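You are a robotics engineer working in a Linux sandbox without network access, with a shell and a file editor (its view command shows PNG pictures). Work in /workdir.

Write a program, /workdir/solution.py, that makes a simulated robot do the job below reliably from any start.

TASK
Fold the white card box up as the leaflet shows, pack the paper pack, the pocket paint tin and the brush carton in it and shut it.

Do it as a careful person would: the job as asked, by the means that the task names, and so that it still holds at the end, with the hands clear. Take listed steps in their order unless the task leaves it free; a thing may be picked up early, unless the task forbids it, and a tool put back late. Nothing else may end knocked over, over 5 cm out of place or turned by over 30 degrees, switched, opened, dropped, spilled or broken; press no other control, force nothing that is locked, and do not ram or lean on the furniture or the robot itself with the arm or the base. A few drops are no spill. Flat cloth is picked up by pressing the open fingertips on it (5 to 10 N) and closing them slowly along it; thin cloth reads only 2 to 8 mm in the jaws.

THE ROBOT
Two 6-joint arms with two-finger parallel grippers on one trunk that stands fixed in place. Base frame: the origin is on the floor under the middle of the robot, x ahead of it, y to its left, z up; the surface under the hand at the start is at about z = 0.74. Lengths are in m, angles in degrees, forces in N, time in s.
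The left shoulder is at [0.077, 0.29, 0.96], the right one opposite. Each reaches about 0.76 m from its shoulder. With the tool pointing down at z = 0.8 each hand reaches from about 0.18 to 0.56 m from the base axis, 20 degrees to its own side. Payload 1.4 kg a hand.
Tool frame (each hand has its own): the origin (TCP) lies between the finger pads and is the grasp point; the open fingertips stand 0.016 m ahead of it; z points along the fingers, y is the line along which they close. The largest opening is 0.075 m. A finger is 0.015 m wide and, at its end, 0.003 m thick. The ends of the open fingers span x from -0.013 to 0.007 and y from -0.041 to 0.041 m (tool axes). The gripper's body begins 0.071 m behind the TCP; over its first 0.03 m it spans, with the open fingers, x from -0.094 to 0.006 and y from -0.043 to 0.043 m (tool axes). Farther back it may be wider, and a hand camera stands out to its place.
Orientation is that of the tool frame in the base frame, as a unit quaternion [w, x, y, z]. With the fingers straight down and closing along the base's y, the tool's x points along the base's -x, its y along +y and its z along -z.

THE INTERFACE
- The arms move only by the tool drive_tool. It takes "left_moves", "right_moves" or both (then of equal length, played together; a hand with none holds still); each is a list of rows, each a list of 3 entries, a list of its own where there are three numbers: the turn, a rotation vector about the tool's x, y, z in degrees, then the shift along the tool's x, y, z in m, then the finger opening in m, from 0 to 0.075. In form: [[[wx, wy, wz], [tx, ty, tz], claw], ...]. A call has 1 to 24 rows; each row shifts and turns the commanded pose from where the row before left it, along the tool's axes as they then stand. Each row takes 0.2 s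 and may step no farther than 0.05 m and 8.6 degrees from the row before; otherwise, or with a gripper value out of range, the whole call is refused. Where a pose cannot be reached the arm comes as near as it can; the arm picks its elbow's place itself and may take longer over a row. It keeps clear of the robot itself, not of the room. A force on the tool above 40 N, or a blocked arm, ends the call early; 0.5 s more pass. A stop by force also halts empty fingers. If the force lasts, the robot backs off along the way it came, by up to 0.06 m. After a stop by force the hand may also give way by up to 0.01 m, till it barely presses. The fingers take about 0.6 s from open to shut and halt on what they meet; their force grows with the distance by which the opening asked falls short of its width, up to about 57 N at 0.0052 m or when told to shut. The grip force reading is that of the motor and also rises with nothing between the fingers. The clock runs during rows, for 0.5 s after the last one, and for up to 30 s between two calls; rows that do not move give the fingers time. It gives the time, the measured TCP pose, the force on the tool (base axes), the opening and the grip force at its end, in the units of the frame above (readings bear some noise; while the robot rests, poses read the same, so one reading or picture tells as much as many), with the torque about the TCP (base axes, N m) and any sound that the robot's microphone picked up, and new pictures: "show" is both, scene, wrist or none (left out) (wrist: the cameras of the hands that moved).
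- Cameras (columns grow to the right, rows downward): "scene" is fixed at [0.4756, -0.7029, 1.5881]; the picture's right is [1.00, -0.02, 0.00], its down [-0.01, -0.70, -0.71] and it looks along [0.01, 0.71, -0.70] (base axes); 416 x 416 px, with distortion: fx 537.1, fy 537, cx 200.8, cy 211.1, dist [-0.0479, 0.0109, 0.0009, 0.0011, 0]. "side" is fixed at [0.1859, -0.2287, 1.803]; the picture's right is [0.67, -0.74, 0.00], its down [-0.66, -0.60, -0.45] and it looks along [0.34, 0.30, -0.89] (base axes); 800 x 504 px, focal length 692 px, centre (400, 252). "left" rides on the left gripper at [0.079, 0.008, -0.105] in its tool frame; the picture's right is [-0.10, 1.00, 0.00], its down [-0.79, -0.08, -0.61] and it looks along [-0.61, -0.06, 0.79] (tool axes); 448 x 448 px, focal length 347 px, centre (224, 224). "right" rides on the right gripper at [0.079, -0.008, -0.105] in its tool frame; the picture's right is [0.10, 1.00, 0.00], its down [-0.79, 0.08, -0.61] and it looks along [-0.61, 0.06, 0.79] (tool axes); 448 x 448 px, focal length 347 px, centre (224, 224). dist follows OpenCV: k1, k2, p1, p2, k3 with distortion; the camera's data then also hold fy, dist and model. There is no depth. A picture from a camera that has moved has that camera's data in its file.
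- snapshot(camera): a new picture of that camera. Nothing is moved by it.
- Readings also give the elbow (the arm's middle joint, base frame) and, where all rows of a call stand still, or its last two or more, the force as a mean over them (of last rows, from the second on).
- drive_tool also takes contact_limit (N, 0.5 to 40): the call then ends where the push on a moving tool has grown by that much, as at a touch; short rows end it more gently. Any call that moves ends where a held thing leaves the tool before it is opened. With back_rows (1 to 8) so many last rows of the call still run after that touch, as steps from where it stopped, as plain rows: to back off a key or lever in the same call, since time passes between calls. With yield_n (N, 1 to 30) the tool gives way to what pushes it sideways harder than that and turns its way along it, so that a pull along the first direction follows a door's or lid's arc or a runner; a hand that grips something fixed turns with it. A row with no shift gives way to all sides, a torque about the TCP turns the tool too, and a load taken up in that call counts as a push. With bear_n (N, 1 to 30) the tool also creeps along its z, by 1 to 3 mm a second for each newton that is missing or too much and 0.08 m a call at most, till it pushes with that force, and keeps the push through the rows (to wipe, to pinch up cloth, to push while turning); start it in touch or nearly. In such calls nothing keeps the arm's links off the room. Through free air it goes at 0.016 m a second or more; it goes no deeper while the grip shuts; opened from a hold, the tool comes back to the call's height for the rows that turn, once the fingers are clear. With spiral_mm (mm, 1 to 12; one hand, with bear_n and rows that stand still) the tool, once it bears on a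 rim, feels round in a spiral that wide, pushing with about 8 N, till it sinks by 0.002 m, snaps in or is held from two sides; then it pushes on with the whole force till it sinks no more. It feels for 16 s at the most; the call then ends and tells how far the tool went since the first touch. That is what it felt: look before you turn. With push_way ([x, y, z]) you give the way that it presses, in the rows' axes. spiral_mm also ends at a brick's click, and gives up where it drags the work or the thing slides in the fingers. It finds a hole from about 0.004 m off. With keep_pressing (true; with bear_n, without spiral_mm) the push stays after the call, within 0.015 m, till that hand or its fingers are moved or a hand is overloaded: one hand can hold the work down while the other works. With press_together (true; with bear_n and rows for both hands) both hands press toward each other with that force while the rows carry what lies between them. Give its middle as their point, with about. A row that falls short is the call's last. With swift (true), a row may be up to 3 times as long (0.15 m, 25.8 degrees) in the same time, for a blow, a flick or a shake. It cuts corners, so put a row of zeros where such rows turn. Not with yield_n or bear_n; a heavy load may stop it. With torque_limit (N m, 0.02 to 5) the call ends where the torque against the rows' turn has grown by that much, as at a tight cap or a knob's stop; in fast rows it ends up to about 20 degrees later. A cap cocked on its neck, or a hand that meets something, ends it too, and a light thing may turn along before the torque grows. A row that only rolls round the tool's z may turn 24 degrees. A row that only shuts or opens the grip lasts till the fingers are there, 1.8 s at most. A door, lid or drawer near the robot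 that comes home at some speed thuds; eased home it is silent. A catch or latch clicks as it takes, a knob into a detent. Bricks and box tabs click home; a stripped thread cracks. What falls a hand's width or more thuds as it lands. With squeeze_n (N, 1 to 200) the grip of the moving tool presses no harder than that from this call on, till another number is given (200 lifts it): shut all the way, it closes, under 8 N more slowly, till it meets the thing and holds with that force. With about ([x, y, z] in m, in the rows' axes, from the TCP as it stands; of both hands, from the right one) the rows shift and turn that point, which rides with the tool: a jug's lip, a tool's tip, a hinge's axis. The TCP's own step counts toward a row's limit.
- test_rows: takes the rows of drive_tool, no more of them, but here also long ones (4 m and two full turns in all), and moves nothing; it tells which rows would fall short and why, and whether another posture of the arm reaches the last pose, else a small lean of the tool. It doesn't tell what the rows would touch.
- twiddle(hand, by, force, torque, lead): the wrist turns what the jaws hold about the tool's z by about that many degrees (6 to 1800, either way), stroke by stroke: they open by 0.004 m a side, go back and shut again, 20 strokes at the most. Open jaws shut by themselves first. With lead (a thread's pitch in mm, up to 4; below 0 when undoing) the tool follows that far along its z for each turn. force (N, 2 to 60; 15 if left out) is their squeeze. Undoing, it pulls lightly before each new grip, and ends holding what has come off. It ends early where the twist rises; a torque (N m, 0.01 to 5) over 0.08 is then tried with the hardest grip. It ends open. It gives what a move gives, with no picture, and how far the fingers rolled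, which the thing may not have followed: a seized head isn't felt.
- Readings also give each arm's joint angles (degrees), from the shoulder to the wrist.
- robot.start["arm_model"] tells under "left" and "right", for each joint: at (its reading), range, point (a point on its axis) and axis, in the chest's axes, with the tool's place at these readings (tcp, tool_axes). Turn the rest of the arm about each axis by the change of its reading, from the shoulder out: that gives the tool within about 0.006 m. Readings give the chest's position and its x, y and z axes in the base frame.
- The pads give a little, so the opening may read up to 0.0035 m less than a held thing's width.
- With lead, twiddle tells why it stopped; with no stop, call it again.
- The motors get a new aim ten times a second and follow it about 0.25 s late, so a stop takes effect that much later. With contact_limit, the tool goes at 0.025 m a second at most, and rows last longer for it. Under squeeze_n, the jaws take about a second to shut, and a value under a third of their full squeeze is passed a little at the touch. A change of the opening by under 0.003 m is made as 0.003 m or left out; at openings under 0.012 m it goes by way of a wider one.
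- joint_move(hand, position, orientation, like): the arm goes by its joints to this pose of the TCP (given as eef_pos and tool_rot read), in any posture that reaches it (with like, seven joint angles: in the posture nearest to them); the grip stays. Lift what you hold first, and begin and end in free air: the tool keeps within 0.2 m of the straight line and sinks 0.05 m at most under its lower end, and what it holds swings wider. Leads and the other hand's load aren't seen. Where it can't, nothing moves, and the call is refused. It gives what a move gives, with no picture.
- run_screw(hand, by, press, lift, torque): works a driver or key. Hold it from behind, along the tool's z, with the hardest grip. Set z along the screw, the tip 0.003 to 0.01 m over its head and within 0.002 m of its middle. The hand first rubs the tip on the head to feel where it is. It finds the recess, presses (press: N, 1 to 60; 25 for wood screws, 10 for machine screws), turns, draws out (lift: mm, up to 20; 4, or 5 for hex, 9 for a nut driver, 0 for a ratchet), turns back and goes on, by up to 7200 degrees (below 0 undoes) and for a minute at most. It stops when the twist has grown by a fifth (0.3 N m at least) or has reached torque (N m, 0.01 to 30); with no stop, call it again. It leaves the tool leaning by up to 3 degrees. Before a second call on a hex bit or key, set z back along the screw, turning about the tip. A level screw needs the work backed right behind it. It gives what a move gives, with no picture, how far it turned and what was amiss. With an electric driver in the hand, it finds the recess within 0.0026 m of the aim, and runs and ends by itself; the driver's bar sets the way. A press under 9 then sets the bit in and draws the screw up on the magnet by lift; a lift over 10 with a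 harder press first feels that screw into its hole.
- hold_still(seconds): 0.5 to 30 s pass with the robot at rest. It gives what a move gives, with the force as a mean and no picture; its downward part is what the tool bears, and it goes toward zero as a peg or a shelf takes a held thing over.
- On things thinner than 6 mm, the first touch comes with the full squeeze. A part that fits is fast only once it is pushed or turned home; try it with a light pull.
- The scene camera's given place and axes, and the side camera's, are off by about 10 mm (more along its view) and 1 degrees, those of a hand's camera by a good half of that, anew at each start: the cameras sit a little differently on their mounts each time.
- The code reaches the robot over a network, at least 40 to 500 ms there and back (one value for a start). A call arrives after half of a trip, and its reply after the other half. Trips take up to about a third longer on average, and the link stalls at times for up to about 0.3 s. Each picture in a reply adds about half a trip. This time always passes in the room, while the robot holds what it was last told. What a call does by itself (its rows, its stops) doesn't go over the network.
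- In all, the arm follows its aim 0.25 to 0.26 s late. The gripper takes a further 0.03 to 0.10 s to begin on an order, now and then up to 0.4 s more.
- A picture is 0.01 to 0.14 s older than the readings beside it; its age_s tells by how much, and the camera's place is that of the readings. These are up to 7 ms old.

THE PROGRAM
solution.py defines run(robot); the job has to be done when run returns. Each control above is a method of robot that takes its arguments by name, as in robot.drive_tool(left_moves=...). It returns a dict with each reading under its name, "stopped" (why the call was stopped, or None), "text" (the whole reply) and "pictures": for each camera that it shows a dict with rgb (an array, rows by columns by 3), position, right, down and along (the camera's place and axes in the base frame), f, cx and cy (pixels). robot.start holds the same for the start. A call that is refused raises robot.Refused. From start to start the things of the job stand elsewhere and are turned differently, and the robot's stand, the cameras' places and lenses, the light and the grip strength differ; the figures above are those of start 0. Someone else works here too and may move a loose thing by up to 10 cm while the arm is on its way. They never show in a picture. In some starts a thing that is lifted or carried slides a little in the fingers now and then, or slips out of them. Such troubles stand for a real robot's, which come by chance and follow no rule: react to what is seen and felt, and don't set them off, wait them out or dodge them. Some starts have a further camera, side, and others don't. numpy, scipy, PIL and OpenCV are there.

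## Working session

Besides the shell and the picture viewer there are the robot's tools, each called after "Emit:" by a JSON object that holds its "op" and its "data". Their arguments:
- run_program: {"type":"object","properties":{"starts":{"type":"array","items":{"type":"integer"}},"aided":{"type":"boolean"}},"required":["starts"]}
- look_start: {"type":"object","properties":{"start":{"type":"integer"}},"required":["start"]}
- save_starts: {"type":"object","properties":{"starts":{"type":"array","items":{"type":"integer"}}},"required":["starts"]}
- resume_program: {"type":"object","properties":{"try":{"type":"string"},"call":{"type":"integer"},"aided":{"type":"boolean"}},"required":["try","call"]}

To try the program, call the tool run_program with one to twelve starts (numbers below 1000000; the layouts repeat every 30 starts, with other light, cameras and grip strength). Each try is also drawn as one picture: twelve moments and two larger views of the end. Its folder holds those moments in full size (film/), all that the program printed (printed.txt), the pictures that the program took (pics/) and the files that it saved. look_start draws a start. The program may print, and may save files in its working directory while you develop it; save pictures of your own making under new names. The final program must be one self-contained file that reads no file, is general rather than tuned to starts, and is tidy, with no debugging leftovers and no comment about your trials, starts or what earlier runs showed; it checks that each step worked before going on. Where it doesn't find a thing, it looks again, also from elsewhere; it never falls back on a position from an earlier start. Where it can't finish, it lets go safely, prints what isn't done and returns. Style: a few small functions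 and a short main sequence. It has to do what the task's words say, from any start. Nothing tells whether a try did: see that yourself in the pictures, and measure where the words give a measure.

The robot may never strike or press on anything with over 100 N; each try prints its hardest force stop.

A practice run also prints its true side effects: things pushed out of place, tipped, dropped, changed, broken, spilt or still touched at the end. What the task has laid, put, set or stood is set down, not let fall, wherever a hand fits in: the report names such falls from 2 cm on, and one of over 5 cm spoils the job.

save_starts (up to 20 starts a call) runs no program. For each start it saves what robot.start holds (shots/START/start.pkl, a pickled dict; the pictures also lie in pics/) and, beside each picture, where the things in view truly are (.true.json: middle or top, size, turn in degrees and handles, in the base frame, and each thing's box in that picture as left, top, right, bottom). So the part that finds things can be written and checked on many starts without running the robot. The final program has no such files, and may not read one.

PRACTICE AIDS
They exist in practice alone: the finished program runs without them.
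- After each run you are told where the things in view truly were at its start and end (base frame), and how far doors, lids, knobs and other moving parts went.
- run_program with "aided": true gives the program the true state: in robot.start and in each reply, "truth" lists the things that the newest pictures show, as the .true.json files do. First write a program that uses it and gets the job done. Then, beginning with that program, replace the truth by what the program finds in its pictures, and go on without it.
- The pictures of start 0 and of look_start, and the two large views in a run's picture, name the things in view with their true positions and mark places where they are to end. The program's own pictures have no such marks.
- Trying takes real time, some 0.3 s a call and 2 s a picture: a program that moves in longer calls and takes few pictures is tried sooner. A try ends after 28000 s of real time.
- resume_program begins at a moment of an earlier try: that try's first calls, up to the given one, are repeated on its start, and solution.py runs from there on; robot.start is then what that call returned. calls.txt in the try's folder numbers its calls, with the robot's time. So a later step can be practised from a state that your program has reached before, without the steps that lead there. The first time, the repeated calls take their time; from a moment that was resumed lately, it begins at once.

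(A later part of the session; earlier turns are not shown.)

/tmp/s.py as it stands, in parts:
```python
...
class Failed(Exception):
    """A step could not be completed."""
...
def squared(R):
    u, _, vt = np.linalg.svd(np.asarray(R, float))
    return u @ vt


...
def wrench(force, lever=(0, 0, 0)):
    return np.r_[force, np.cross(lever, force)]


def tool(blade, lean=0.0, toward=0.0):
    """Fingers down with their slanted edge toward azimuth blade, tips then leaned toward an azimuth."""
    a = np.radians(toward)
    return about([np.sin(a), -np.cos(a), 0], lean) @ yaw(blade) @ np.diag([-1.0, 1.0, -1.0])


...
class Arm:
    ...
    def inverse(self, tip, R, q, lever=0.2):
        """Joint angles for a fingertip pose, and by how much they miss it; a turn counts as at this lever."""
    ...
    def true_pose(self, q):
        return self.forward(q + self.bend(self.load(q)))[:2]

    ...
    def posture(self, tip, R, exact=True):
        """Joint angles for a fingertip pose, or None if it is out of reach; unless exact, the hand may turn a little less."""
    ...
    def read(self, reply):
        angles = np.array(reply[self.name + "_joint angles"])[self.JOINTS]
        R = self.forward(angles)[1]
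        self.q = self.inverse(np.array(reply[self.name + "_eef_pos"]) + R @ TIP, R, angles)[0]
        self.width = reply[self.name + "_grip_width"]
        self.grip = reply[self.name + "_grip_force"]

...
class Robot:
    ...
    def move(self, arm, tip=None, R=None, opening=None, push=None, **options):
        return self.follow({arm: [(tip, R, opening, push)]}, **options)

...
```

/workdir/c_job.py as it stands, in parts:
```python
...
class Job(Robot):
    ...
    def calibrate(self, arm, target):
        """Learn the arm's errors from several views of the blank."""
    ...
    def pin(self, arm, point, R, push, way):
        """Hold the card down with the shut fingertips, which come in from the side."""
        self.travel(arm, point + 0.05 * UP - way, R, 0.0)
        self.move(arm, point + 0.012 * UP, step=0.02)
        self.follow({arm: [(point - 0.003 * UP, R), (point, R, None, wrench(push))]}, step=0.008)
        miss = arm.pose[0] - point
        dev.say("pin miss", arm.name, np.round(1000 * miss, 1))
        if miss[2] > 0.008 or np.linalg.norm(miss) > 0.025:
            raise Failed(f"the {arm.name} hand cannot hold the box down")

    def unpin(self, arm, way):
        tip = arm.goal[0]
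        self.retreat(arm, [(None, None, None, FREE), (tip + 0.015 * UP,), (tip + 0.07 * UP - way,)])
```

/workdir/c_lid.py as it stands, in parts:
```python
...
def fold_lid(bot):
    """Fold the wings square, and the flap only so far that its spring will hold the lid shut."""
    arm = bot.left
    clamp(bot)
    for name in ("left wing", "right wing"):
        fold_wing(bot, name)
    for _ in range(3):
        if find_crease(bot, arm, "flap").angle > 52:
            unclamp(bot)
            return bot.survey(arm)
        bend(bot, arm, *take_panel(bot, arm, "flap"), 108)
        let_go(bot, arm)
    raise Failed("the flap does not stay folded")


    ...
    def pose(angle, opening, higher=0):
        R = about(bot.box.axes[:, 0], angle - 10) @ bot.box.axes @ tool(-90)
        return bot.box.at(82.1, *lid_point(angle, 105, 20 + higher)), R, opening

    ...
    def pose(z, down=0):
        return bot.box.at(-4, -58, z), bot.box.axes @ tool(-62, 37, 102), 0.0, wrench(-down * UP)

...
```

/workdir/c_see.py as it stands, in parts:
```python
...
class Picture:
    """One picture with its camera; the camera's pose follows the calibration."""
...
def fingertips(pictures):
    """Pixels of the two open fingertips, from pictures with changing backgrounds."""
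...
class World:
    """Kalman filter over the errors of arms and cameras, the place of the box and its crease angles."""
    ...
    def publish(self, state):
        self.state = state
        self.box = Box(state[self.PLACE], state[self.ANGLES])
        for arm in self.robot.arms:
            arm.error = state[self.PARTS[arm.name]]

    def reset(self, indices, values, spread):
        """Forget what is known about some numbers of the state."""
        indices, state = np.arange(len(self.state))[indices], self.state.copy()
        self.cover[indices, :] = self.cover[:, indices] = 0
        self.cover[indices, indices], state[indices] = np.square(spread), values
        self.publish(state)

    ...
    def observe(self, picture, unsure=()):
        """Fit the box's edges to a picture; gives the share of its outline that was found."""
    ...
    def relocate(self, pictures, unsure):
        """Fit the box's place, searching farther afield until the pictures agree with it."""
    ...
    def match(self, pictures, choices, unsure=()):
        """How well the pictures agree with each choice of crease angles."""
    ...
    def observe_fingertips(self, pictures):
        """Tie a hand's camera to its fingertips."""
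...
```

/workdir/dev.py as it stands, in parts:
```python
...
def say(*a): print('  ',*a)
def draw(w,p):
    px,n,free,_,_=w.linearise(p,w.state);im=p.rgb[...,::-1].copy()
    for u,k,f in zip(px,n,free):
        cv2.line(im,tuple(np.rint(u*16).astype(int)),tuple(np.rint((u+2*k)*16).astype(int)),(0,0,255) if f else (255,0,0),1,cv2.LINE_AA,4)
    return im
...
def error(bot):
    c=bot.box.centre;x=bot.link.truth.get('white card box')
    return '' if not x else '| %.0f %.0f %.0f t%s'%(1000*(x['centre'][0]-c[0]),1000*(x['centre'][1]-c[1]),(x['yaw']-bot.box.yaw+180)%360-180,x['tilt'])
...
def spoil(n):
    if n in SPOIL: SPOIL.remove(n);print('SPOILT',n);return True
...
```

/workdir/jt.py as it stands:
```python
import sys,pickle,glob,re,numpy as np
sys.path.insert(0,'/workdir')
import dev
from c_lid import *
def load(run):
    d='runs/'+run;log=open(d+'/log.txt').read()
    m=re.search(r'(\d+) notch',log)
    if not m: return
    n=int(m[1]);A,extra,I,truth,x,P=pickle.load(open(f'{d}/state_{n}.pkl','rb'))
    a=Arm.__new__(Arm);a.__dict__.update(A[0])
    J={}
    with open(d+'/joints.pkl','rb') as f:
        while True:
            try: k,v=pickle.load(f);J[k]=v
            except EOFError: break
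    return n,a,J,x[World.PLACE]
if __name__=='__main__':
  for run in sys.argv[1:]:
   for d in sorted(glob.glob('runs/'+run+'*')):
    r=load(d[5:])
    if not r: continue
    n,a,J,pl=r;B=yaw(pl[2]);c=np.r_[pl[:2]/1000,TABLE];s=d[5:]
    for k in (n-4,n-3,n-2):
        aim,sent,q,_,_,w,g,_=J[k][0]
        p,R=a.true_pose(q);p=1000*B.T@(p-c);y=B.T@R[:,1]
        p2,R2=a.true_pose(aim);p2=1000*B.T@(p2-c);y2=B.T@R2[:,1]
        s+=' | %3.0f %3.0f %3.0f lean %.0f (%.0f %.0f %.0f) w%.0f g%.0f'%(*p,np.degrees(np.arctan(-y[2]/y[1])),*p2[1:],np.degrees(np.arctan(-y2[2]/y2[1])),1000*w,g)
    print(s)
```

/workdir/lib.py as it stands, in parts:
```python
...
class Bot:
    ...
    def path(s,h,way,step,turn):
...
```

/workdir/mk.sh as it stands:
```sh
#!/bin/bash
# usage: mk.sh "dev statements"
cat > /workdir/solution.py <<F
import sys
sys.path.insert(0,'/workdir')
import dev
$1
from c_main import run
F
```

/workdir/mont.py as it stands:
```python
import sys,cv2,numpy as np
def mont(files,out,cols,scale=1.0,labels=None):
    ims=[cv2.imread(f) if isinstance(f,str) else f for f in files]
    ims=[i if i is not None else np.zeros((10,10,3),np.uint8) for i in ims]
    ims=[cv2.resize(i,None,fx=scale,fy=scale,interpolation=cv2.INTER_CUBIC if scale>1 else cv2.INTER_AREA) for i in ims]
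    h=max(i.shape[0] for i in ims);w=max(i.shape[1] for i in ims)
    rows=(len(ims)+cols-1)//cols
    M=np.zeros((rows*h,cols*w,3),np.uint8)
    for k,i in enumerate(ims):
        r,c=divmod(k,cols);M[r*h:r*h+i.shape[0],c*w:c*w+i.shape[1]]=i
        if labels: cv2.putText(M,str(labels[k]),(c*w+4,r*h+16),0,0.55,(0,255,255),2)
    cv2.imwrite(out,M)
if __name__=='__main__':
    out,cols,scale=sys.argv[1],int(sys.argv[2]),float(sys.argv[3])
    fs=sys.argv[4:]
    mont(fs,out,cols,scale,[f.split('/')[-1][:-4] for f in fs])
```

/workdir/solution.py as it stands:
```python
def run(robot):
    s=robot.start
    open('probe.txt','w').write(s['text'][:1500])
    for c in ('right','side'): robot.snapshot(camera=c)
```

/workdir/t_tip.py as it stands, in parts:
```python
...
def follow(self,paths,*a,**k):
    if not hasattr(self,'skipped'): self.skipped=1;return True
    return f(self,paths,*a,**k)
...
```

Emit:
{"op": "resume_program", "data": {"try": "150_start350", "call": 142}}

```text
start 350: the program ran to its end; ended at 289 s after 2 calls; force stops 0; side effects: kit box front is still touched; picture: runs/153_start350/film.png
truly, at the start (base frame, m): white card box middle [0.508, 0.093, 0.741], turned 24.0 degrees; paper pack middle [0.612, -0.276, 0.748], turned -148.0 degrees; white card box inside top [0.508, 0.094, 0.743], turned 24.0 degrees; pocket paint tin middle [0.476, -0.137, 0.749], turned 144.0 degrees; brush carton middle [0.649, -0.147, 0.748], turned 102.0 degrees; white card box left back ear middle [0.366, 0.14, 0.741], turned to 0.0 degrees (shut 90.0, open 0.0); white card box left side middle [0.406, 0.048, 0.741], turned to 0.0 degrees (shut 90.0, open 0.0); white card box left lid wing middle [0.335, 0.236, 0.741],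 turned to 0.0 degrees (shut 90.0, open 0.0); white card box back wall middle [0.467, 0.186, 0.741], turned to -0.0 degrees (shut 90.0, open 0.0); white card box left front ear middle [0.448, -0.046, 0.741], turned to -0.0 degrees (shut 90.0, open 0.0); white card box lid middle [0.429, 0.274, 0.741], turned to -0.0 degrees (shut 90.0, open 0.0); white card box front wall middle [0.549, -0.001, 0.741], turned to -0.0 degrees (shut 90.0, open 0.0); white card box wall top middle [0.561, -0.027, 0.741], turned to -0.0 degrees (shut 90.0, open 0.0); white card box lid flap middle [0.391, 0.358, 0.741], turned to 0.0 degrees (shut 90.0, open 0.0); white card box inner wall middle [0.572, -0.052, 0.741], turned to -0.0 degrees (shut 90.0, open 0.0); white card box right back ear middle [0.57, 0.23, 0.741], turned to 0.0 degrees (shut 90.0, open 0.0)
truly, at the end (base frame, m): white card box middle [0.413, 0.194, 0.742], turned 0.0 degrees; paper pack middle [0.612, -0.276, 0.748], turned -148.0 degrees; white card box inside top [0.413, 0.196, 0.743], turned 0.0 degrees; pocket paint tin middle [0.476, -0.137, 0.749], turned 144.0 degrees; brush carton middle [0.649, -0.147, 0.748], turned 102.0 degrees; white card box wall top middle [0.413, 0.064, 0.741], turned to 0.1 degrees (shut 90.0, open 0.0); white card box front wall middle [0.413, 0.092, 0.741], turned to -0.0 degrees (shut 90.0, open 0.0); white card box inner wall middle [0.413, 0.036, 0.742], turned to 0.0 degrees (shut 90.0, open 0.0); white card box right front ear middle [0.504, 0.092, 0.766], turned to 0.2 degrees (shut 90.0, open 0.0); white card box left back ear middle [0.322, 0.295, 0.766], turned to -0.5 degrees (shut 90.0, open 0.0); white card box left lid wing middle [0.312, 0.395, 0.742], turned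 to 0.0 degrees (shut 90.0, open 0.0); white card box back wall middle [0.413, 0.296, 0.742], turned to -0.0 degrees (shut 90.0, open 0.0); white card box left front ear middle [0.322, 0.092, 0.766], turned to -0.4 degrees (shut 90.0, open 0.0); white card box left side middle [0.322, 0.194, 0.766], turned to 78.8 degrees (shut 90.0, open 0.0); white card box right side middle [0.504, 0.194, 0.766], turned to 80.2 degrees (shut 90.0, open 0.0); white card box lid middle [0.413, 0.392, 0.742], turned to 0.0 degrees (shut 90.0, open 0.0)
truly, parts that move: white card box left back ear turns from 90 (shut) to 0 (open) degrees: 0 at the start, -6.2 to 0 on the way, -0.5 at the end; white card box left side turns from 90 (shut) to 0 (open) degrees: 0 at the start, 0 to 137.6 on the way, 78.8 at the end; white card box left lid wing turns from 90 (shut) to 0 (open) degrees: 0 at the start, 0 to 0 on the way, 0 at the end; white card box back wall turns from 90 (shut) to 0 (open) degrees: -0 at the start, -0.1 to 1 on the way, -0 at the end; white card box left front ear turns from 90 (shut) to 0 (open) degrees: -0 at the start, -6.3 to -0 on the way, -0.4 at the end; white card box lid turns from 90 (shut) to 0 (open) degrees: -0 at the start, -0 to -0 on the way, 0 at the end; white card box front wall turns from 90 (shut) to 0 (open) degrees: -0 at the start, -0 to 0.1 on the way, -0 at the end; white card box wall top turns from 90 (shut) to 0 (open) degrees: -0 at the start, -0 to 0.1 on the way, 0.1 at the end
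```

Emit:
{"op": "resume_program", "data": {"try": "152_start350", "call": 142}}

```text
start 350: the program ran to its end; ended at 290 s after 2 calls; force stops 0; side effects: kit box front is still touched; picture: runs/154_start350/film.png
truly, at the start (base frame, m): white card box middle [0.508, 0.093, 0.741], turned 24.0 degrees; paper pack middle [0.612, -0.276, 0.748], turned -148.0 degrees; white card box inside top [0.508, 0.094, 0.743], turned 24.0 degrees; pocket paint tin middle [0.476, -0.137, 0.749], turned 144.0 degrees; brush carton middle [0.649, -0.147, 0.748], turned 102.0 degrees; white card box left back ear middle [0.366, 0.14, 0.741], turned to 0.0 degrees (shut 90.0, open 0.0); white card box left side middle [0.406, 0.048, 0.741], turned to 0.0 degrees (shut 90.0, open 0.0); white card box left lid wing middle [0.335, 0.236, 0.741], turned to 0.0 degrees (shut 90.0, open 0.0); white card box back wall middle [0.467, 0.186, 0.741], turned to -0.0 degrees (shut 90.0, open 0.0); white card box left front ear middle [0.448, -0.046, 0.741], turned to -0.0 degrees (shut 90.0, open 0.0); white card box lid middle [0.429, 0.274, 0.741], turned to -0.0 degrees (shut 90.0, open 0.0); white card box front wall middle [0.549, -0.001, 0.741], turned to -0.0 degrees (shut 90.0, open 0.0); white card box wall top middle [0.561, -0.027, 0.741], turned to -0.0 degrees (shut 90.0, open 0.0); white card box lid flap middle [0.391, 0.358, 0.741], turned to 0.0 degrees (shut 90.0, open 0.0); white card box inner wall middle [0.572, -0.052, 0.741], turned to -0.0 degrees (shut 90.0, open 0.0); white card box right back ear middle [0.57, 0.23, 0.741], turned to 0.0 degrees (shut 90.0, open 0.0)
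truly, at the end (base frame, m): white card box middle [0.413, 0.194, 0.742], turned 0.0 degrees; paper pack middle [0.612, -0.276, 0.748], turned -148.0 degrees; white card box inside top [0.413, 0.196, 0.743], turned 0.0 degrees; pocket paint tin middle [0.476, -0.137, 0.749], turned 144.0 degrees; brush carton middle [0.649, -0.147, 0.748], turned 102.0 degrees; white card box wall top middle [0.413, 0.064, 0.741], turned to 0.1 degrees (shut 90.0, open 0.0); white card box front wall middle [0.413, 0.093, 0.741], turned to -0.0 degrees (shut 90.0, open 0.0); white card box inner wall middle [0.413, 0.036, 0.742], turned to 0.0 degrees (shut 90.0, open 0.0); white card box right front ear middle [0.504, 0.092, 0.766], turned to 0.2 degrees (shut 90.0, open 0.0); white card box left back ear middle [0.321, 0.295, 0.766], turned to -0.4 degrees (shut 90.0, open 0.0); white card box left lid wing middle [0.311, 0.395, 0.742], turned to 0.0 degrees (shut 90.0, open 0.0); white card box back wall middle [0.412, 0.296, 0.742], turned to -0.0 degrees (shut 90.0, open 0.0); white card box left front ear middle [0.322, 0.092, 0.766], turned to -0.4 degrees (shut 90.0, open 0.0); white card box right side middle [0.503, 0.195, 0.766], turned to 80.4 degrees (shut 90.0, open 0.0); white card box left side middle [0.322, 0.194, 0.766], turned to 79.5 degrees (shut 90.0, open 0.0); white card box lid middle [0.412, 0.393, 0.742], turned to 0.0 degrees (shut 90.0, open 0.0)
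truly, parts that move: white card box left back ear turns from 90 (shut) to 0 (open) degrees: 0 at the start, -6.6 to 0 on the way, -0.4 at the end; white card box left side turns from 90 (shut) to 0 (open) degrees: 0 at the start, 0 to 137.8 on the way, 79.5 at the end; white card box left lid wing turns from 90 (shut) to 0 (open) degrees: 0 at the start, 0 to 0 on the way, 0 at the end; white card box back wall turns from 90 (shut) to 0 (open) degrees: -0 at the start, -0.2 to 1 on the way, -0 at the end; white card box left front ear turns from 90 (shut) to 0 (open) degrees: -0 at the start, -6.6 to -0 on the way, -0.4 at the end; white card box lid turns from 90 (shut) to 0 (open) degrees: -0 at the start, -0.1 to 0.1 on the way, 0 at the end; white card box front wall turns from 90 (shut) to 0 (open) degrees: -0 at the start, -0 to 0.3 on the way, -0 at the end; white card box wall top turns from 90 (shut) to 0 (open) degrees: -0 at the start, -0 to 0.1 on the way, 0.1 at the end
```

```bash
cd /workdir && for r in 153 154; do grep -E "^right_(eef|ft|joint|tool)|short|stop" runs/${r}_start350/probe.txt; echo; done; python3 - <<'E'
import glob,sys
sys.path.insert(0,'/workdir')
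from mont import mont
F=[sorted(glob.glob(f'/workdir/runs/{r}_start350/pics/*_right.png'))[-1] for r in (153,154)]
mont(F,'/tmp/c.png',2,1,['failed try','probe'])
E
```

```text
right_eef_pos: [0.4354, 0.0999, 0.7798]
right_tool_rot: [0.191, 0.015, 0.917, 0.351]
right_ft_force: [2.7, 3.1, 14.2]
right_joint angles: [38.8, 49.4, 0.0, 97.2, -11.5, 74.3, 47.2]

right_eef_pos: [0.4329, 0.1069, 0.78]
right_tool_rot: [0.214, 0.003, 0.902, 0.376]
right_ft_force: [3.9, 4.5, 14.9]
right_joint angles: [39.5, 49.5, 0.0, 100.5, -19.4, 74.0, 47.3]
```

View /tmp/c.png

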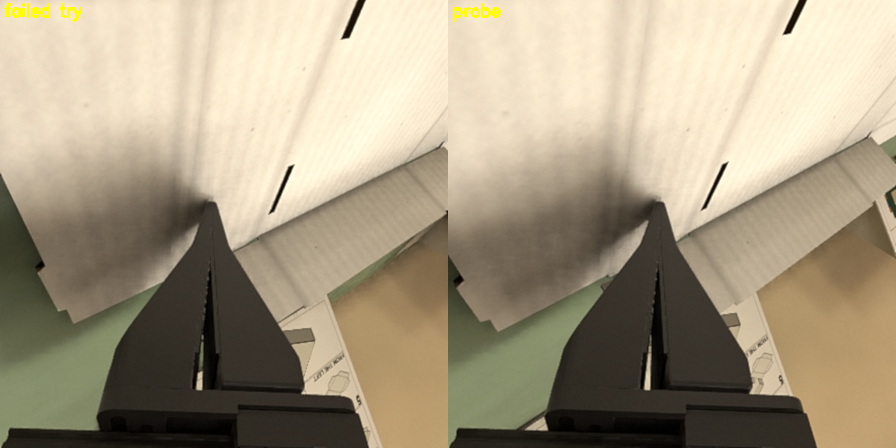

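```bash
cd /workdir && cat mkstate.py; sed -n '/^class Picture/,/^class World/p' c_see.py | sed -n 1,62p; sed -n '/    def observe(self/,/    def doubtful/p' c_see.py | head -60
```

```text
"""mkstate.py run : make a state file for the moment before the left hand tips the lid"""
import sys,pickle
from jt import *
run=sys.argv[1];n,a,J,pl=load(run);k=n-4
A,extra,I,truth,x,P=pickle.load(open(f'runs/{run}/state_{n}.pkl','rb'))
for d,j,op in zip(A,J[k],(0.043,0.0)):
    a=Arm.__new__(Arm);a.__dict__.update(d)
    d['aim'],d['sent'],d['q'],d['heading'],d['push'],d['width'],d['grip'],_=j
    d['command']=a.forward(j[1])[:2];d['opening']=op
pickle.dump((A,extra,I,truth,x,P),open(f'runs/{run}/state_{k}.pkl','wb'));print(k)
class Picture:
    """One picture with its camera; the camera's pose follows the calibration."""

    def __init__(self, name, data, robot):
        self.name, self.rgb = name, np.asarray(data["rgb"])
        self.focal = np.array([data["f"], data.get("fy", data["f"])])
        self.middle = np.array([data["cx"], data["cy"]]) - 0.5
        self.dist = np.zeros(5) if data.get("dist") is None else np.array(data["dist"], float)
        self.given = squared([data["right"], data["down"], data["along"]]), np.array(data["position"], float)
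        self.axes, self.position = self.given
        self.arm = getattr(robot, name, None)
        self.limbs = np.concatenate([arm.limbs() for arm in robot.arms if arm is not self.arm])
        logs = np.log(cv2.GaussianBlur(self.rgb.astype(np.float32), (0, 0), 0.6) + 12)
        self.white = logs.mean(2) - 1.5 * np.maximum(0, cv2.blur(logs[..., 1] - logs[..., 0], (2, 2)))
        self.hidden = np.zeros(self.white.shape, bool)
        if self.arm:
            self.q, self.load = self.arm.q, self.arm.load(self.arm.q)
            tip, R = self.arm.forward(self.q)[:2]
            self.given = self.given[0] @ R, R.T @ (self.given[1] - tip)
            self.hidden = self.gripper()

    def gripper(self):
        """Pixels that the hand's own gripper covers: a wedge below each fingertip, and the lowest rows."""
        self.axes, self.position = self.mount(self.arm.error[-6:])
        (rows, columns), share = np.indices(self.white.shape), self.arm.width / OPEN
        hidden = rows > 360
        for side, (column, row) in zip((-1, 1), self.project(APEX * [1, share, 1])):
            out, below = side * (columns - column), rows - row + 12
            hidden |= (below > 0) & (out > -13 - 0.08 * below) & (out < 11 + (0.6 + 0.45 * share) * below)
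        return hidden

    def mount(self, error):
        """The camera's axes and place with their errors (a turn in degrees and a shift in mm, in its own axes)."""
        axes, position = self.given
        return turn(np.radians(error[:3])).T @ axes, position + axes.T @ error[3:] / 1000

    def calibrate(self, error):
        """Set the camera's pose; gives its turn and shift per unit of each error."""
        axes, position = self.mount(error[-6:])
        spins, shifts = np.zeros((0, 3)), np.zeros((0, 3))
        if self.arm:
            tip, R, points, joints = self.arm.forward(self.q + self.arm.bend(self.load, error))
            axes, position = axes @ R.T, tip + R @ position
            rates = np.radians(np.r_[np.eye(6), np.eye(6), np.eye(6)[1:4] * self.load[:, None]])
            spins, shifts = rates @ joints, rates @ cross(joints, position - points)
        self.axes, self.position = axes, position
        return np.r_[spins, np.radians(axes), np.zeros((3, 3))], np.r_[shifts, np.zeros((3, 3)), axes / 1000]

    def project(self, points):
        local = (points - self.position) @ self.axes.T
        flat = np.clip(local[..., :2] / np.maximum(local[..., 2:], 0.01), -2, 2)
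        (k1, k2, p1, p2, k3), x, y = self.dist, flat[..., 0], flat[..., 1]
        r2 = x * x + y * y
        flat = flat * (1 + r2 * (k1 + r2 * (k2 + r2 * k3)))[..., None] + np.stack(
            [2 * p1 * x * y + p2 * (r2 + 2 * x * x), p1 * (r2 + 2 * y * y) + 2 * p2 * x * y], axis=-1)
        return flat * self.focal + self.middle

    def slopes(self, points):
        """Pixels per metre that the points move."""
        return np.stack([self.project(points + 1e-4 * e) - self.project(points - 1e-4 * e)
                         for e in np.eye(3)], axis=-1) / 2e-4

    def observe(self, picture, unsure=()):
        """Fit the box's edges to a picture; gives the share of its outline that was found."""
        if picture.arm:
            first = self.PARTS[picture.name].start
            self.reset(slice(first + 6, first + 12), 0.0, Arm.SPREAD[6:12])
        if len(self.linearise(picture, self.state, unsure)[0]) < 25:
            return 0.0
        state, known = self.search(picture, unsure), np.linalg.inv(self.cover)
        for reach in (12, 8, 6, 4, 3, 2.5):
            reach *= 1.0 if picture.arm else 0.6
            pixels, normals, free, noise, J = self.linearise(picture, state, unsure)
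            offsets, found = picture.nearest_edges(pixels, normals, free, reach)
            J, step = np.einsum("ni,nik->nk", normals, J), np.zeros(len(state))
            for _ in range(4):
                misses = np.where(found, offsets, 99) - J @ step
                weights = found / (noise * (1 + (misses / (0.3 * reach + 0.3)) ** 2)) ** 2
                total = known + J.T @ (J * weights[:, None])
                step = np.linalg.solve(total, J.T @ (weights * offsets * found) + known @ (self.state - state))
            state = state + step
        share = np.sum(free & (np.abs(misses) < 1.5)) / max(np.sum(free), 15)
        surprise = (state - self.state) @ known @ (state - self.state)
        if share > 0.4 and surprise < 80:
            self.cover = np.linalg.inv(total)
            self.cover = (self.cover + self.cover.T) / 2
            self.publish(state)
            return share
        return 0.0

    def relocate(self, pictures, unsure):
        """Fit the box's place, searching farther afield until the pictures agree with it."""
        state, cover, fits = self.state, self.cover, []
        for (*slid, turned), order in itertools.product(((7, 1.5, 0), (20, 5, 0), (45, 10, 0), (45, 8, 25), (45, 8, -25)), (1, -1)):
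            self.cover = cover.copy()
            self.publish(state + turned * (np.arange(len(state)) == self.PLACE.stop - 1))
            self.loosen(*slid)
            shares = [self.observe(picture, unsure) for picture in pictures[::order]][::order]
            score = self.match(pictures, [{}], unsure)[0] + 10 * shares[0] if any(shares) else -np.inf
            fits.append((score, -len(fits), self.state, self.cover, shares))
            if max(fits)[4][0] > (0.75 if len(fits) < 6 else 0.55) and min(max(fits)[4]) > 0.45:
                break
        _, _, state, self.cover, shares = max(fits)
        self.publish(state)
        return shares

    def match(self, pictures, choices, unsure=()):
        """How well the pictures agree with each choice of crease angles."""
        scores = np.zeros(len(choices))
        for picture in pictures:
            picture.calibrate(self.state[self.PARTS[picture.name]])
            gradient = picture.gradient(2.2 if picture.arm else 1.2)
            for k, choice in enumerate(choices):
                box = Box(self.state[self.PLACE], [choice.get(name, self.box[name]) for name in NAMES])
                points, along, _, free = box.edges(picture, unsure)
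                if len(points):
                    pixels, normals = picture.normals(points, along)
                    fit = -np.sum(lookup(gradient, pixels) * normals, axis=1)
                    scores[k] += np.where(free, np.maximum(fit, 0) ** 2 - 0.4, 0.6 * (fit ** 2 - 0.12)).sum()
        return scores

    def doubtful(self):
```

Emit:
{"op": "save_starts", "data": {"starts": [350]}}

```text
shots/350: start.pkl, pics/000_scene.true.json, pics/000_right.true.json, pics/000_left.true.json, pics/000_side.true.json
```

```bash
cd /workdir && for r in 150 152 151; do ls runs/${r}_start350/pics/*.png | awk -F/ '{printf "%s ",$NF}' | sed 's/.png//g' | cut -c1-330; echo; done; cat runs/150_start350/pics/$(ls runs/150_start350/pics | grep right.json | sed -n 2p); sed -n '/^def fingertips/,/^class World/p' c_see.py | head -30
```

```text
000_left 000_right 000_scene 000_side 008_side 009_scene 013_left 015_left 018_left 020_left 023_left 024_side 034_left 035_side 046_left 047_side 055_left 056_side 061_right 063_right 066_right 068_right 075_side 076_scene 082_side 083_scene 089_side 090_scene 094_left 095_side 104_left 105_side 115_left 116_side 127_left 128_s

000_left 000_right 000_scene 000_side 008_side 009_scene 013_left 015_left 018_left 020_left 023_left 024_side 034_left 035_side 046_left 047_side 055_left 056_side 061_right 063_right 066_right 068_right 075_side 076_scene 082_side 083_scene 089_side 090_scene 094_left 095_side 104_left 105_side 115_left 116_side 127_left 128_s

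000_left 000_right 000_scene 000_side 008_side 009_scene 013_left 015_left 018_left 020_left 023_left 024_side 034_left 035_side 046_left 047_side 055_left 056_side 061_right 063_right 066_right 068_right 075_side 076_scene 082_side 083_scene 089_side 090_scene 094_left 095_side 104_left 105_side 115_left 116_side 127_left 128_s

{"position": [0.3117, -0.0512, 1.0178], "right": [-0.7808, 0.6245, -0.0144], "down": [0.4286, 0.5524, 0.7149], "along": [0.4544, 0.5521, -0.6991], "f": 346.7, "cx": 224.0, "cy": 224.0, "age_s": 0.05}def fingertips(pictures):
    """Pixels of the two open fingertips, from pictures with changing backgrounds."""
    value = np.max([cv2.blur(picture.rgb.max(2), (2, 2), anchor=(0, 0)) for picture in pictures], axis=0).astype(float)
    tips = []
    for first in (80, 260):
        window = value[135:265, first:first + 115]
        dark = np.percentile(window[-20:], 5)
        level = dark + 0.45 * (np.percentile(window[:70], 30) - dark)
        _, labels = cv2.connectedComponents((window < level).astype(np.uint8))
        rows, columns = np.nonzero(labels == np.bincount(labels[-1], labels[-1] > 0).argmax())
        tips.append([first + 0.5 + columns[rows < rows.min() + 4].mean(), 135 + np.sort(rows)[2]])
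    return np.array(tips)


# ---------------------------------------------------------------- estimation

class World:
```

```bash
cd /workdir && cat > replay350.py <<'E'
import sys,pickle,json,cv2,numpy as np
import dev
from c_main import *
from mont import mont
start=pickle.load(open('shots/350/start.pkl','rb'))
class L:
    Refused=KeyError
L.start=start
def replay(run):
    bot=Job(L);w=bot.world;out=[]
    mounts={n:Picture(n,start['pictures'][n],bot).given for n in('left','right')}
    def pic(name,seed=None):
        d=json.load(open(f'runs/{run}_start350/pics/{name}.json'));d['rgb']=cv2.imread(f'runs/{run}_start350/pics/{name}.png')[...,::-1];n=name[4:]
        if n in mounts:
            a=getattr(bot,n);R=squared([d['right'],d['down'],d['along']]).T@mounts[n][0]
            q0=pickle.load(open(f'runs/151_start350/see_{seed:03d}.pkl','rb'))[0][0].q
            a.q,m=a.inverse(np.array(d['position'])-R@mounts[n][1],R,q0)
        p=Picture(n,d,bot);p.calibrate(w.state[World.PARTS[n]]);return p
    _,x,P,*_=pickle.load(open('runs/151_start350/see_044.pkl','rb'));w.cover=P;w.publish(x)
    print(run,w.relocate([pic('055_left',44),pic('056_side')],()),w.state[w.PLACE])
    ps=[]
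    for name,seed in(('061_right',47),('063_right',49),('066_right',51),('068_right',53)):
        ps.append(pic(name,seed));s=w.observe(ps[-1]);print(name,round(s,2),w.state[w.PLACE].round(),bot.right.error[[0,1,2,3,4,5,12,13,14,15,16,17,18,19,20]].round(1));out.append(dev.draw(w,ps[-1]))
    print(fingertips(ps).ravel());w.observe_fingertips(ps);print(bot.right.error[[0,1,2,3,4,5,12,13,14,15,16,17,18,19,20]].round(1))
    for q in([38.8,49.4,97.2,-11.5,74.3,47.2],[39.5,49.5,100.5,-19.4,74.0,47.3]): print('tip',(1000*bot.right.true_pose(np.array(q))[0]).round())
    return out
mont(replay(150)+replay(152),'/tmp/c.png',4,0.9)
E
python3 replay350.py
```

```text
150 [np.float64(1.0), np.float64(0.9479392624728851)] [412.697 194.466   0.163]
061_right 1.0 [412. 195.   0.] [-1.   0.3  1.9  6.6 -2.2 -1.5  0.   0.2  0.2  0.4  0.3  0.1 -3.2  1.3 -3.8]
063_right 0.99 [409. 191.  -0.] [ -1.4   1.5   0.1   6.9  -2.1  -1.6   0.1   0.1   0.3   0.3   0.8   0.4  -0.9  -6.1 -13.6]
066_right 0.83 [410. 191.  -0.] [-2.   1.5 -0.4  8.7 -1.7 -2.3  0.1 -0.  -0.  -0.2  1.1  0.4  1.  -7.8 -5.5]
068_right 0.88 [408. 191.  -0.] [ -2.6   2.7  -1.8  10.6  -2.5  -2.4  -0.1  -0.1   0.2   0.4   0.9   0.1   2.6 -11.3   2.1]
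[115.5  195.   304.25 209.  ]
[-2.5  4.1 -1.9 10.3 -2.3 -2.7 -0.1 -0.1 -0.2  0.2  0.7  0.4  3.  -7.1 -3. ]
tip [430.  76. 733.]
tip [429.  84. 731.]
152 [np.float64(1.0), np.float64(0.9566160520607375)] [414.5   196.856   0.803]
061_right 1.0 [414. 197.   1.] [-1.   0.3  1.9  6.6 -2.3 -1.5  0.   0.2  0.2  0.4  0.3  0.1 -3.2  1.6 -3.8]
063_right 0.99 [411. 193.   0.] [ -1.5   1.4  -0.1   7.3  -2.2  -1.6   0.1   0.    0.3   0.4   0.8   0.4  -0.2  -6.2 -13. ]
066_right 0.74 [411. 193.   0.] [-2.   1.3 -0.7  8.7 -1.9 -2.1  0.1 -0.   0.1 -0.1  1.   0.3  1.8 -7.9 -6.7]
068_right 0.8 [410. 193.   0.] [ -2.5   2.4  -2.   10.5  -2.5  -2.2  -0.   -0.1   0.3   0.4   0.8   0.    3.7 -11.3   0.2]
[115.625 195.    304.25  209.   ]
[-2.4  3.7 -2.2 10.4 -2.4 -2.6 -0.  -0.1 -0.1  0.2  0.7  0.3  3.1 -7.1 -3.5]
tip [428.  77. 731.]
tip [427.  86. 730.]
```

View /tmp/c.png

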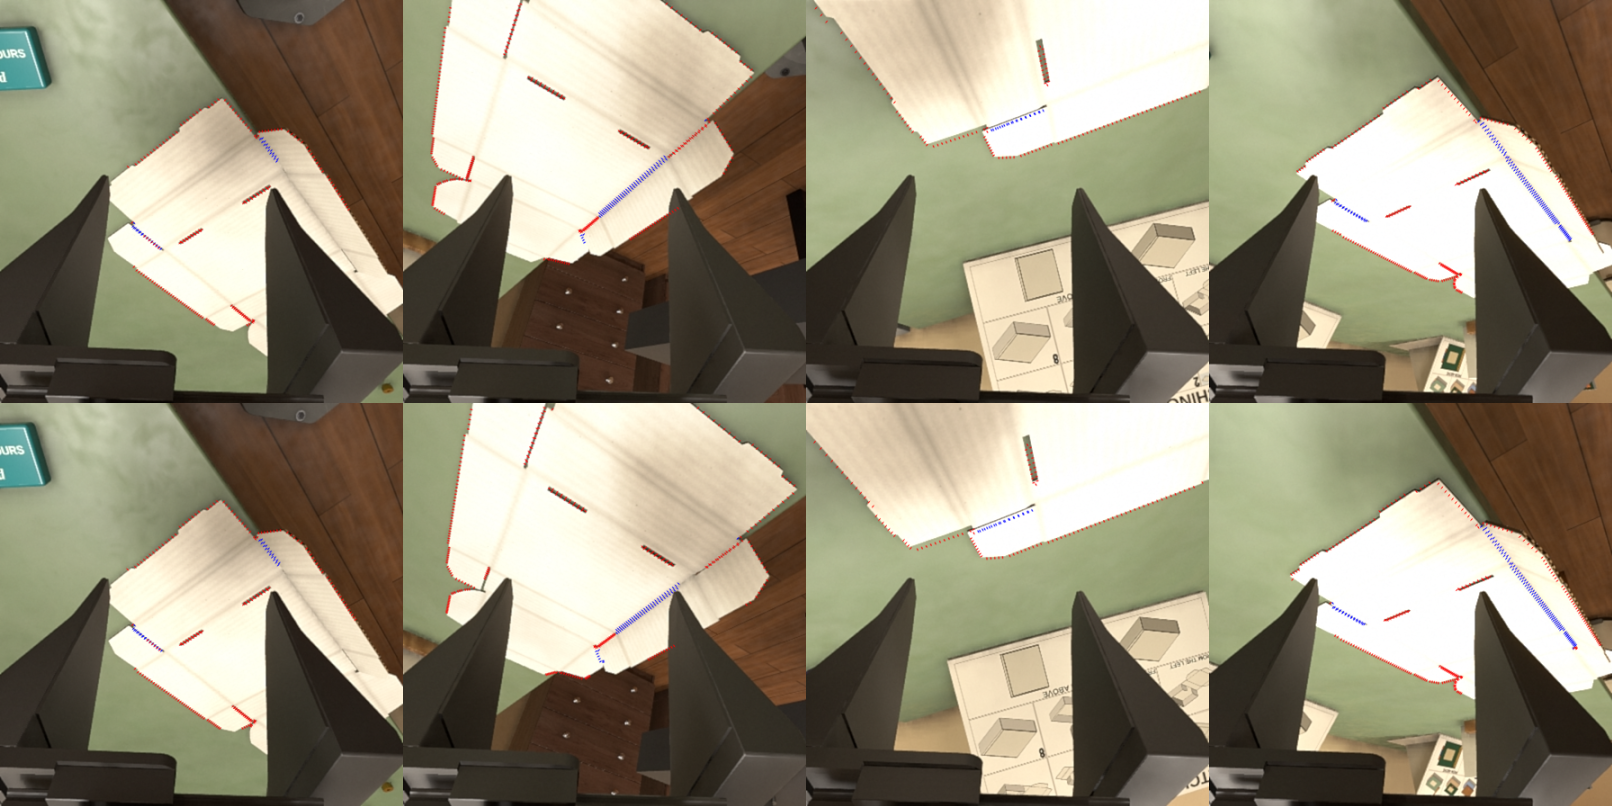

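```bash
cd /workdir && python3 - <<'E'
s=open('replay350.py').read()
s=s.replace("def replay(run):","def replay(run,use):").replace("s=w.observe(ps[-1]);print(name,round(s,2),w.state[w.PLACE].round(),bot.right.error[[0,1,2,3,4,5,12,13,14,15,16,17,18,19,20]].round(1))","w.reset(slice(27,33),0.0,Arm.SPREAD[6:12]);x0,K=w.state,np.linalg.inv(w.cover);s=w.observe(ps[-1]) if len(ps) in use else 0;print('%.2f/%.0f'%(s,(w.state-x0)@K@(w.state-x0)),end=' ')")
s=s.replace("print(run,w.relocate([pic('055_left',44),pic('056_side')],()),w.state[w.PLACE])","w.relocate([pic('055_left',44),pic('056_side')],());print(use)").replace("print(fingertips(ps).ravel());","")
s=s.replace("    for q in([38.8,49.4,97.2,-11.5,74.3,47.2],[39.5,49.5,100.5,-19.4,74.0,47.3]): print('tip',(1000*bot.right.true_pose(np.array(q))[0]).round())","    p,R=bot.right.true_pose(np.array([38.8,49.4,97.2,-11.5,74.3,47.2]));print('miss',(1000*(p-bot.box.at(40,-105,2.8))).round(),'lean',np.degrees(np.arccos(-R[2,2])).round(1),'posture',bot.right.posture(bot.box.at(40,-105,2.8),bot.box.axes@tool(0,45,62)))")
s=s.replace("mont(replay(150)+replay(152),'/tmp/c.png',4,0.9)","for use in((),(1,),(1,2),(1,2,3),(1,2,4),(1,3,4),(2,3,4),(1,2,3,4)): replay(150,use)")
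open('replay350b.py','w').write(s)
E
python3 replay350b.py
```

```text
()
0.00/0 0.00/0 0.00/0 0.00/0 [ 0.   0.   0.   0.   0.   0.   0.   0.   0.   0.3  0.2  0.4  4.3 -6.5 -3.2]
miss [-13.  21.  25.] lean 47.0 posture [35.714 53.406 94.402 -9.644 71.644 42.62 ]
(1,)
1.00/19 0.00/0 0.00/0 0.00/0 [-1.4  0.3  1.1  6.7 -1.6 -1.8  0.   0.1  0.2  1.   0.6  0.5  3.1 -5.  -3.2]
miss [-34.  -8.  -3.] lean 39.3 posture [ 37.233  52.291  94.017 -17.334  73.553  44.691]
(1, 2)
1.00/19 0.99/19 0.00/0 0.00/0 [-2.1  1.3 -0.3  8.7 -1.8 -2.3  0.1 -0.  -0.1 -0.   1.1  0.6  2.  -7.6 -3.5]
miss [-27.  -9.  -8.] lean 38.5 posture [ 37.857  50.533  96.781 -19.331  73.781  45.263]
(1, 2, 3)
1.00/19 0.99/19 0.83/13 0.00/0 [-2.1  1.5 -0.5  8.9 -1.8 -2.5  0.1 -0.  -0.1 -0.1  1.   0.5  2.1 -7.8 -3.8]
miss [-26.  -9.  -9.] lean 38.3 posture [ 37.861  50.356  97.083 -19.656  73.675  45.409]
(1, 2, 4)
1.00/19 0.99/19 0.00/0 0.90/41 [-2.5  4.1 -1.9 10.2 -2.4 -2.7 -0.1 -0.1 -0.2  0.3  0.7  0.4  3.  -6.9 -3. ]
miss [-19. -11. -10.] lean 38.3 posture [ 38.606  49.522  98.674 -20.565  74.043  45.844]
(1, 3, 4)
1.00/19 0.00/0 0.86/8 0.81/37 [-2.3  3.6 -1.6 10.1 -1.9 -2.3 -0.1 -0.1 -0.   0.6  0.9  0.5  2.4 -6.1 -2.6]
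miss [-20. -10.  -8.] lean 38.1 posture [ 38.325  49.988  98.392 -20.753  73.59   45.248]
(2, 3, 4)
0.00/0 0.99/28 1.00/12 0.92/10 [-2.8  2.6 -0.8  8.9 -2.6 -2.7 -0.  -0.1  0.5  0.5  0.6  0.3  3.4 -6.1 -2.6]
miss [-19. -12. -10.] lean 38.1 posture [ 38.865  49.364  99.084 -21.297  74.856  46.22 ]
(1, 2, 3, 4)
1.00/19 0.99/19 0.83/13 0.88/27 [-2.5  4.1 -1.9 10.3 -2.3 -2.7 -0.1 -0.1 -0.2  0.2  0.7  0.4  3.  -7.1 -3. ]
miss [-19. -11. -10.] lean 38.2 posture [ 38.576  49.491  98.714 -20.635  73.981  45.786]
```

```bash
cd /workdir && python3 - <<'E'
s=open('c_job.py').read()
a=s.index("        self.move(arm, point + 0.012 * UP, step=0.02)");b=s.index("    def unpin")
s=s[:a]+'''        hover = point + 0.012 * UP
        for tolerance in (0.018, 0.03):
            self.move(arm, hover, push=FREE, step=0.02)
            self.follow({arm: [(point - 0.003 * UP, R), (point, R, None, wrench(push))]}, step=0.008)
            miss = arm.pose[0] - point
            dev.say("pin miss", arm.name, np.round(1000 * miss, 1), self.reply[arm.name + '_ft_force'], np.round(arm.q, 1))
            if miss[2] > 0.008:
                break
            if np.linalg.norm(miss[:2]) < tolerance:
                if dev.spoil('pin'): point = point + miss[2] * UP; continue
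                return
            point = point + miss[2] * UP             # a hand that meets the card lower than reckoned drifts aside
        raise Failed(f"the {arm.name} hand cannot hold the box down")

'''+s[b:]
open('c_job.py','w').write(s)
import glob,re,numpy as np
M=[]
for f in sorted(glob.glob('/workdir/runs/1[234]*_start*/log.txt')):
    for l in open(f,errors='ignore'):
        m=re.match(r'\d+ raised r.* l\((-?\d+),(-?\d+),(-?\d+)\)',l)
        if m: M.append(np.array(list(map(int,m.groups())))-(20,25,3));break
print(len(M),np.percentile(M,[0,5,50,95,100],axis=0))
E
python3 - <<'E'
import re,pickle,numpy as np,os
os.chdir('/workdir');import sys;sys.path.insert(0,'.')
s=open('replay350.py').read().replace("return out","return bot").replace("mont(replay(150)+replay(152),'/tmp/c.png',4,0.9)","bot=replay(150)")
exec(s)
A,extra,I,truth,x,P=pickle.load(open('runs/151_start350/state_147.pkl','rb'))
x[21:42]=bot.right.error;x[54:57]=[400,193,-1]
for d in A: d['adrift']=True
pickle.dump((A,extra,I,{},x,P),open('runs/150_start350/state_137.pkl','wb'))
E
./mk.sh "dev.RESUME=('150_start350',137)"
```

```text
67 [[-10.   -4.   -4. ]
 [ -7.7  -2.7  -3. ]
 [ -5.    1.   -1. ]
 [ -2.    4.    0. ]
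 [ -2.    5.    1. ]]
150 [np.float64(1.0), np.float64(0.9479392624728851)] [412.697 194.466   0.163]
061_right 1.0 [412. 195.   0.] [-1.   0.3  1.9  6.6 -2.2 -1.5  0.   0.2  0.2  0.4  0.3  0.1 -3.2  1.3 -3.8]
063_right 0.99 [409. 191.  -0.] [ -1.4   1.5   0.1   6.9  -2.1  -1.6   0.1   0.1   0.3   0.3   0.8   0.4  -0.9  -6.1 -13.6]
066_right 0.83 [410. 191.  -0.] [-2.   1.5 -0.4  8.7 -1.7 -2.3  0.1 -0.  -0.  -0.2  1.1  0.4  1.  -7.8 -5.5]
068_right 0.88 [408. 191.  -0.] [ -2.6   2.7  -1.8  10.6  -2.5  -2.4  -0.1  -0.1   0.2   0.4   0.9   0.1   2.6 -11.3   2.1]
[115.5  195.   304.25 209.  ]
[-2.5  4.1 -1.9 10.3 -2.3 -2.7 -0.1 -0.1 -0.2  0.2  0.7  0.4  3.  -7.1 -3. ]
tip [430.  76. 733.]
tip [429.  84. 731.]
```

Emit:
{"op": "resume_program", "data": {"try": "150_start350", "call": 137}}

```text
start 350: the program ran to its end; ended at 1373 s after 500 calls; force stops 0; side effects: none; picture: runs/156_start350/film.png
truly, at the start (base frame, m): white card box middle [0.508, 0.093, 0.741], turned 24.0 degrees; paper pack middle [0.612, -0.276, 0.748], turned -148.0 degrees; white card box inside top [0.508, 0.094, 0.743], turned 24.0 degrees; pocket paint tin middle [0.476, -0.137, 0.749], turned 144.0 degrees; brush carton middle [0.649, -0.147, 0.748], turned 102.0 degrees; white card box left back ear middle [0.366, 0.14, 0.741], turned to 0.0 degrees (shut 90.0, open 0.0); white card box left side middle [0.406, 0.048, 0.741], turned to 0.0 degrees (shut 90.0, open 0.0); white card box left lid wing middle [0.335, 0.236, 0.741], turned to 0.0 degrees (shut 90.0, open 0.0); white card box back wall middle [0.467, 0.186, 0.741], turned to -0.0 degrees (shut 90.0, open 0.0); white card box left front ear middle [0.448, -0.046, 0.741], turned to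 -0.0 degrees (shut 90.0, open 0.0); white card box lid middle [0.429, 0.274, 0.741], turned to -0.0 degrees (shut 90.0, open 0.0); white card box front wall middle [0.549, -0.001, 0.741], turned to -0.0 degrees (shut 90.0, open 0.0); white card box wall top middle [0.561, -0.027, 0.741], turned to -0.0 degrees (shut 90.0, open 0.0); white card box lid flap middle [0.391, 0.358, 0.741], turned to 0.0 degrees (shut 90.0, open 0.0); white card box inner wall middle [0.572, -0.052, 0.741], turned to -0.0 degrees (shut 90.0, open 0.0); white card box right back ear middle [0.57, 0.23, 0.741], turned to 0.0 degrees (shut 90.0, open 0.0)
truly, at the end (base frame, m): white card box middle [0.417, 0.147, 0.741], turned 3.0 degrees; white card box inside top [0.417, 0.149, 0.743], turned 3.0 degrees; pocket paint tin middle [0.395, 0.12, 0.752], turned -177.0 degrees; brush carton middle [0.465, 0.148, 0.751], turned -88.0 degrees; white card box left back ear middle [0.355, 0.217, 0.767], turned to 89.8 degrees (shut 90.0, open 0.0); white card box back wall middle [0.413, 0.224, 0.767], turned to 87.9 degrees (shut 90.0, open 0.0); white card box left lid wing middle [0.334, 0.148, 0.769], turned to 88.7 degrees (shut 90.0, open 0.0); white card box left side middle [0.33, 0.143, 0.767], turned to 89.7 degrees (shut 90.0, open 0.0); white card box right back ear middle [0.472, 0.223, 0.767], turned to 89.5 degrees (shut 90.0, open 0.0); white card box lid middle [0.417, 0.154, 0.788], turned to 94.7 degrees (shut 90.0, open 0.0); white page block middle [0.584, 0.616, 0.801], turned 0.0 degrees
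truly, parts that move: white card box left back ear turns from 90 (shut) to 0 (open) degrees: 0 at the start, -6.2 to 160.3 on the way, 89.8 at the end; white card box left side turns from 90 (shut) to 0 (open) degrees: 0 at the start, 0 to 137.6 on the way, 89.7 at the end; white card box left lid wing turns from 90 (shut) to 0 (open) degrees: 0 at the start, 0 to 152.6 on the way, 88.7 at the end; white card box back wall turns from 90 (shut) to 0 (open) degrees: -0 at the start, -1.7 to 90.5 on the way, 87.9 at the end; white card box left front ear turns from 90 (shut) to 0 (open) degrees: -0 at the start, -6.3 to 153.9 on the way, 89.6 at the end; white card box lid turns from 90 (shut) to 0 (open) degrees: -0 at the start, -1.1 to 94.7 on the way, 94.7 at the end; white card box front wall turns from 90 (shut) to 0 (open) degrees: -0 at the start, -1 to 90.9 on the way, 89.5 at the end; white card box wall top turns from 90 (shut) to 0 (open) degrees: -0 at the start, -0.1 to 89 on the way, 86.2 at the end
```

```bash
cd /workdir && grep -E "pin miss|Trouble|Not done|STOP|folded|^==" runs/156_start350/log.txt | cut -c1-130 | head -40
```

```text
== fold the left back ear t=274 real=213 saved at 137
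   pin miss right [-15.2  -4.8 -12.3] [2.6, 3.5, 14.0] [ 39.9  48.7 101.7 -19.   74.6  48. ]
== fold the right back ear t=322 real=265 saved at 158
   pin miss right [-17.5  -2.7 -10.4] [2.7, 5.3, 15.1] [ 45.9  41.5 117.7 -29.2  77.3  52.6]
== fold the right front ear t=379 real=327 saved at 180
   pin miss right [-17.7  -0.9 -10.2] [3.8, 4.5, 13.9] [ 40.7  36.5 129.4 -35.3  74.   49. ]
== fold the left front ear t=460 real=410 saved at 213
   pin miss right [-15.   -9.8 -12.4] [3.8, 3.8, 12.6] [ 31.4  46.5 105.8 -18.7  69.7  41.1]
== crease the inner wall t=534 real=483 saved at 244
== roll in the front wall t=605 real=556 saved at 286
   pin miss left [-3.3  1.1 -0.5] [3.6, 1.8, 19.1] [ -0.2  42.1 104.   23.9  66.8   3.6]
  STOP 326 stopped in row 1 (right hand): the held thing left the tool; the commanded pose is now the measured one
  STOP 327 stopped in row 3 (right hand): the held thing left the tool; the commanded pose is now the measured one
== fold the wings and flap t=726 real=686 saved at 351
== pack the paper pack t=987 real=1162 saved at 487
== pack the paint tin t=1051 real=1214 saved at 517
== pack the brush carton t=1114 real=1266 saved at 545
== shut the box t=1202 real=1341 saved at 584
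== press the front edge home t=1318 real=1514 saved at 627
The box is folded, packed and shut.
```

```bash
cd /workdir && cat > solution.py <<'E'
def run(robot):
    open('probe.txt','w').write(robot.start['text'][:1500])
E
sed -i "s/'posture',bot.right.posture(bot.box.at(40,-105,2.8),bot.box.axes@tool(0,45,62)))/'park',bot.right.posture(np.array(PARK['right']),tool(azimuth(PARK['right']-bot.right.points[0])),exact=False).round(1))/" replay350b.py && python3 replay350b.py | grep -v '^0\.\|^1\.' ; sed -n '/    def swing(self/,/^# ---/p' c_arm.py | head -24; sed -n '/    def anchor(self/,/    def swing/p' c_arm.py | head -30; sed -n '/    def drive(self/,/    def follow/p' c_arm.py | head -50
```

```text
()
miss [-13.  21.  25.] lean 47.0 park [-50.6  -1.3 104.6  76.7  90.    0. ]
(1,)
miss [-34.  -8.  -3.] lean 39.3 park [-49.2  -1.8 103.   70.   91.6   1.8]
(1, 2)
miss [-27.  -9.  -8.] lean 38.5 park [-48.5  -2.9 105.   68.1  91.8   2.3]
(1, 2, 3)
miss [-26.  -9.  -9.] lean 38.3 park [-48.4  -3.1 105.3  67.8  91.8   2.5]
(1, 2, 4)
miss [-19. -11. -10.] lean 38.3 park [-47.8  -5.  106.9  66.8  92.    2.7]
(1, 3, 4)
miss [-20. -10.  -8.] lean 38.1 park [-48.1  -4.6 106.7  66.8  91.6   2.2]
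(2, 3, 4)
miss [-19. -12. -10.] lean 38.1 park [-47.7  -3.9 105.7  67.9  92.4   2.7]
(1, 2, 3, 4)
miss [-19. -11. -10.] lean 38.2 park [-47.9  -5.1 106.9  66.7  91.9   2.7]
    def swing(self, arm, q, opening=None):
        """Go straight through the joint angles, in free air."""
        self.anchor(arm)
        path = np.linspace(arm.aim, q, 12)
        poses = [arm.forward(step)[:2] for step in path]
        count = 1 + int(11 * max(max(np.linalg.norm(b[0] - a[0]) / 0.04, np.linalg.norm(rotvec(a[1].T @ b[1])) / 0.125)
                                 for a, b in zip(poses, poses[1:])))
        opening = arm.opening if opening is None else opening
        steps = np.linspace(arm.aim, q, count + 1)[1:]
        return self.play({arm: eased(arm.aim, [(step, opening, FREE) for step in steps])})
    def anchor(self, arm):
        """Give the arm an absolute aim again if a stop has left its command uncertain."""
        if not arm.adrift:
            return
        tip, R = arm.forward(arm.aim)[:2]
        with contextlib.suppress(self.link.Refused):
            self.take(self.link.joint_move(hand=arm.name, position=(tip - R @ TIP).tolist(),
                                           orientation=np.roll(Rotation.from_matrix(R).as_quat(), 1).tolist(),
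                                           like=np.insert(arm.aim, 2, 0).tolist()))
            arm.command, arm.adrift = (tip, R), bool(self.reply["stopped"])

    def swing(self, arm, q, opening=None):
```

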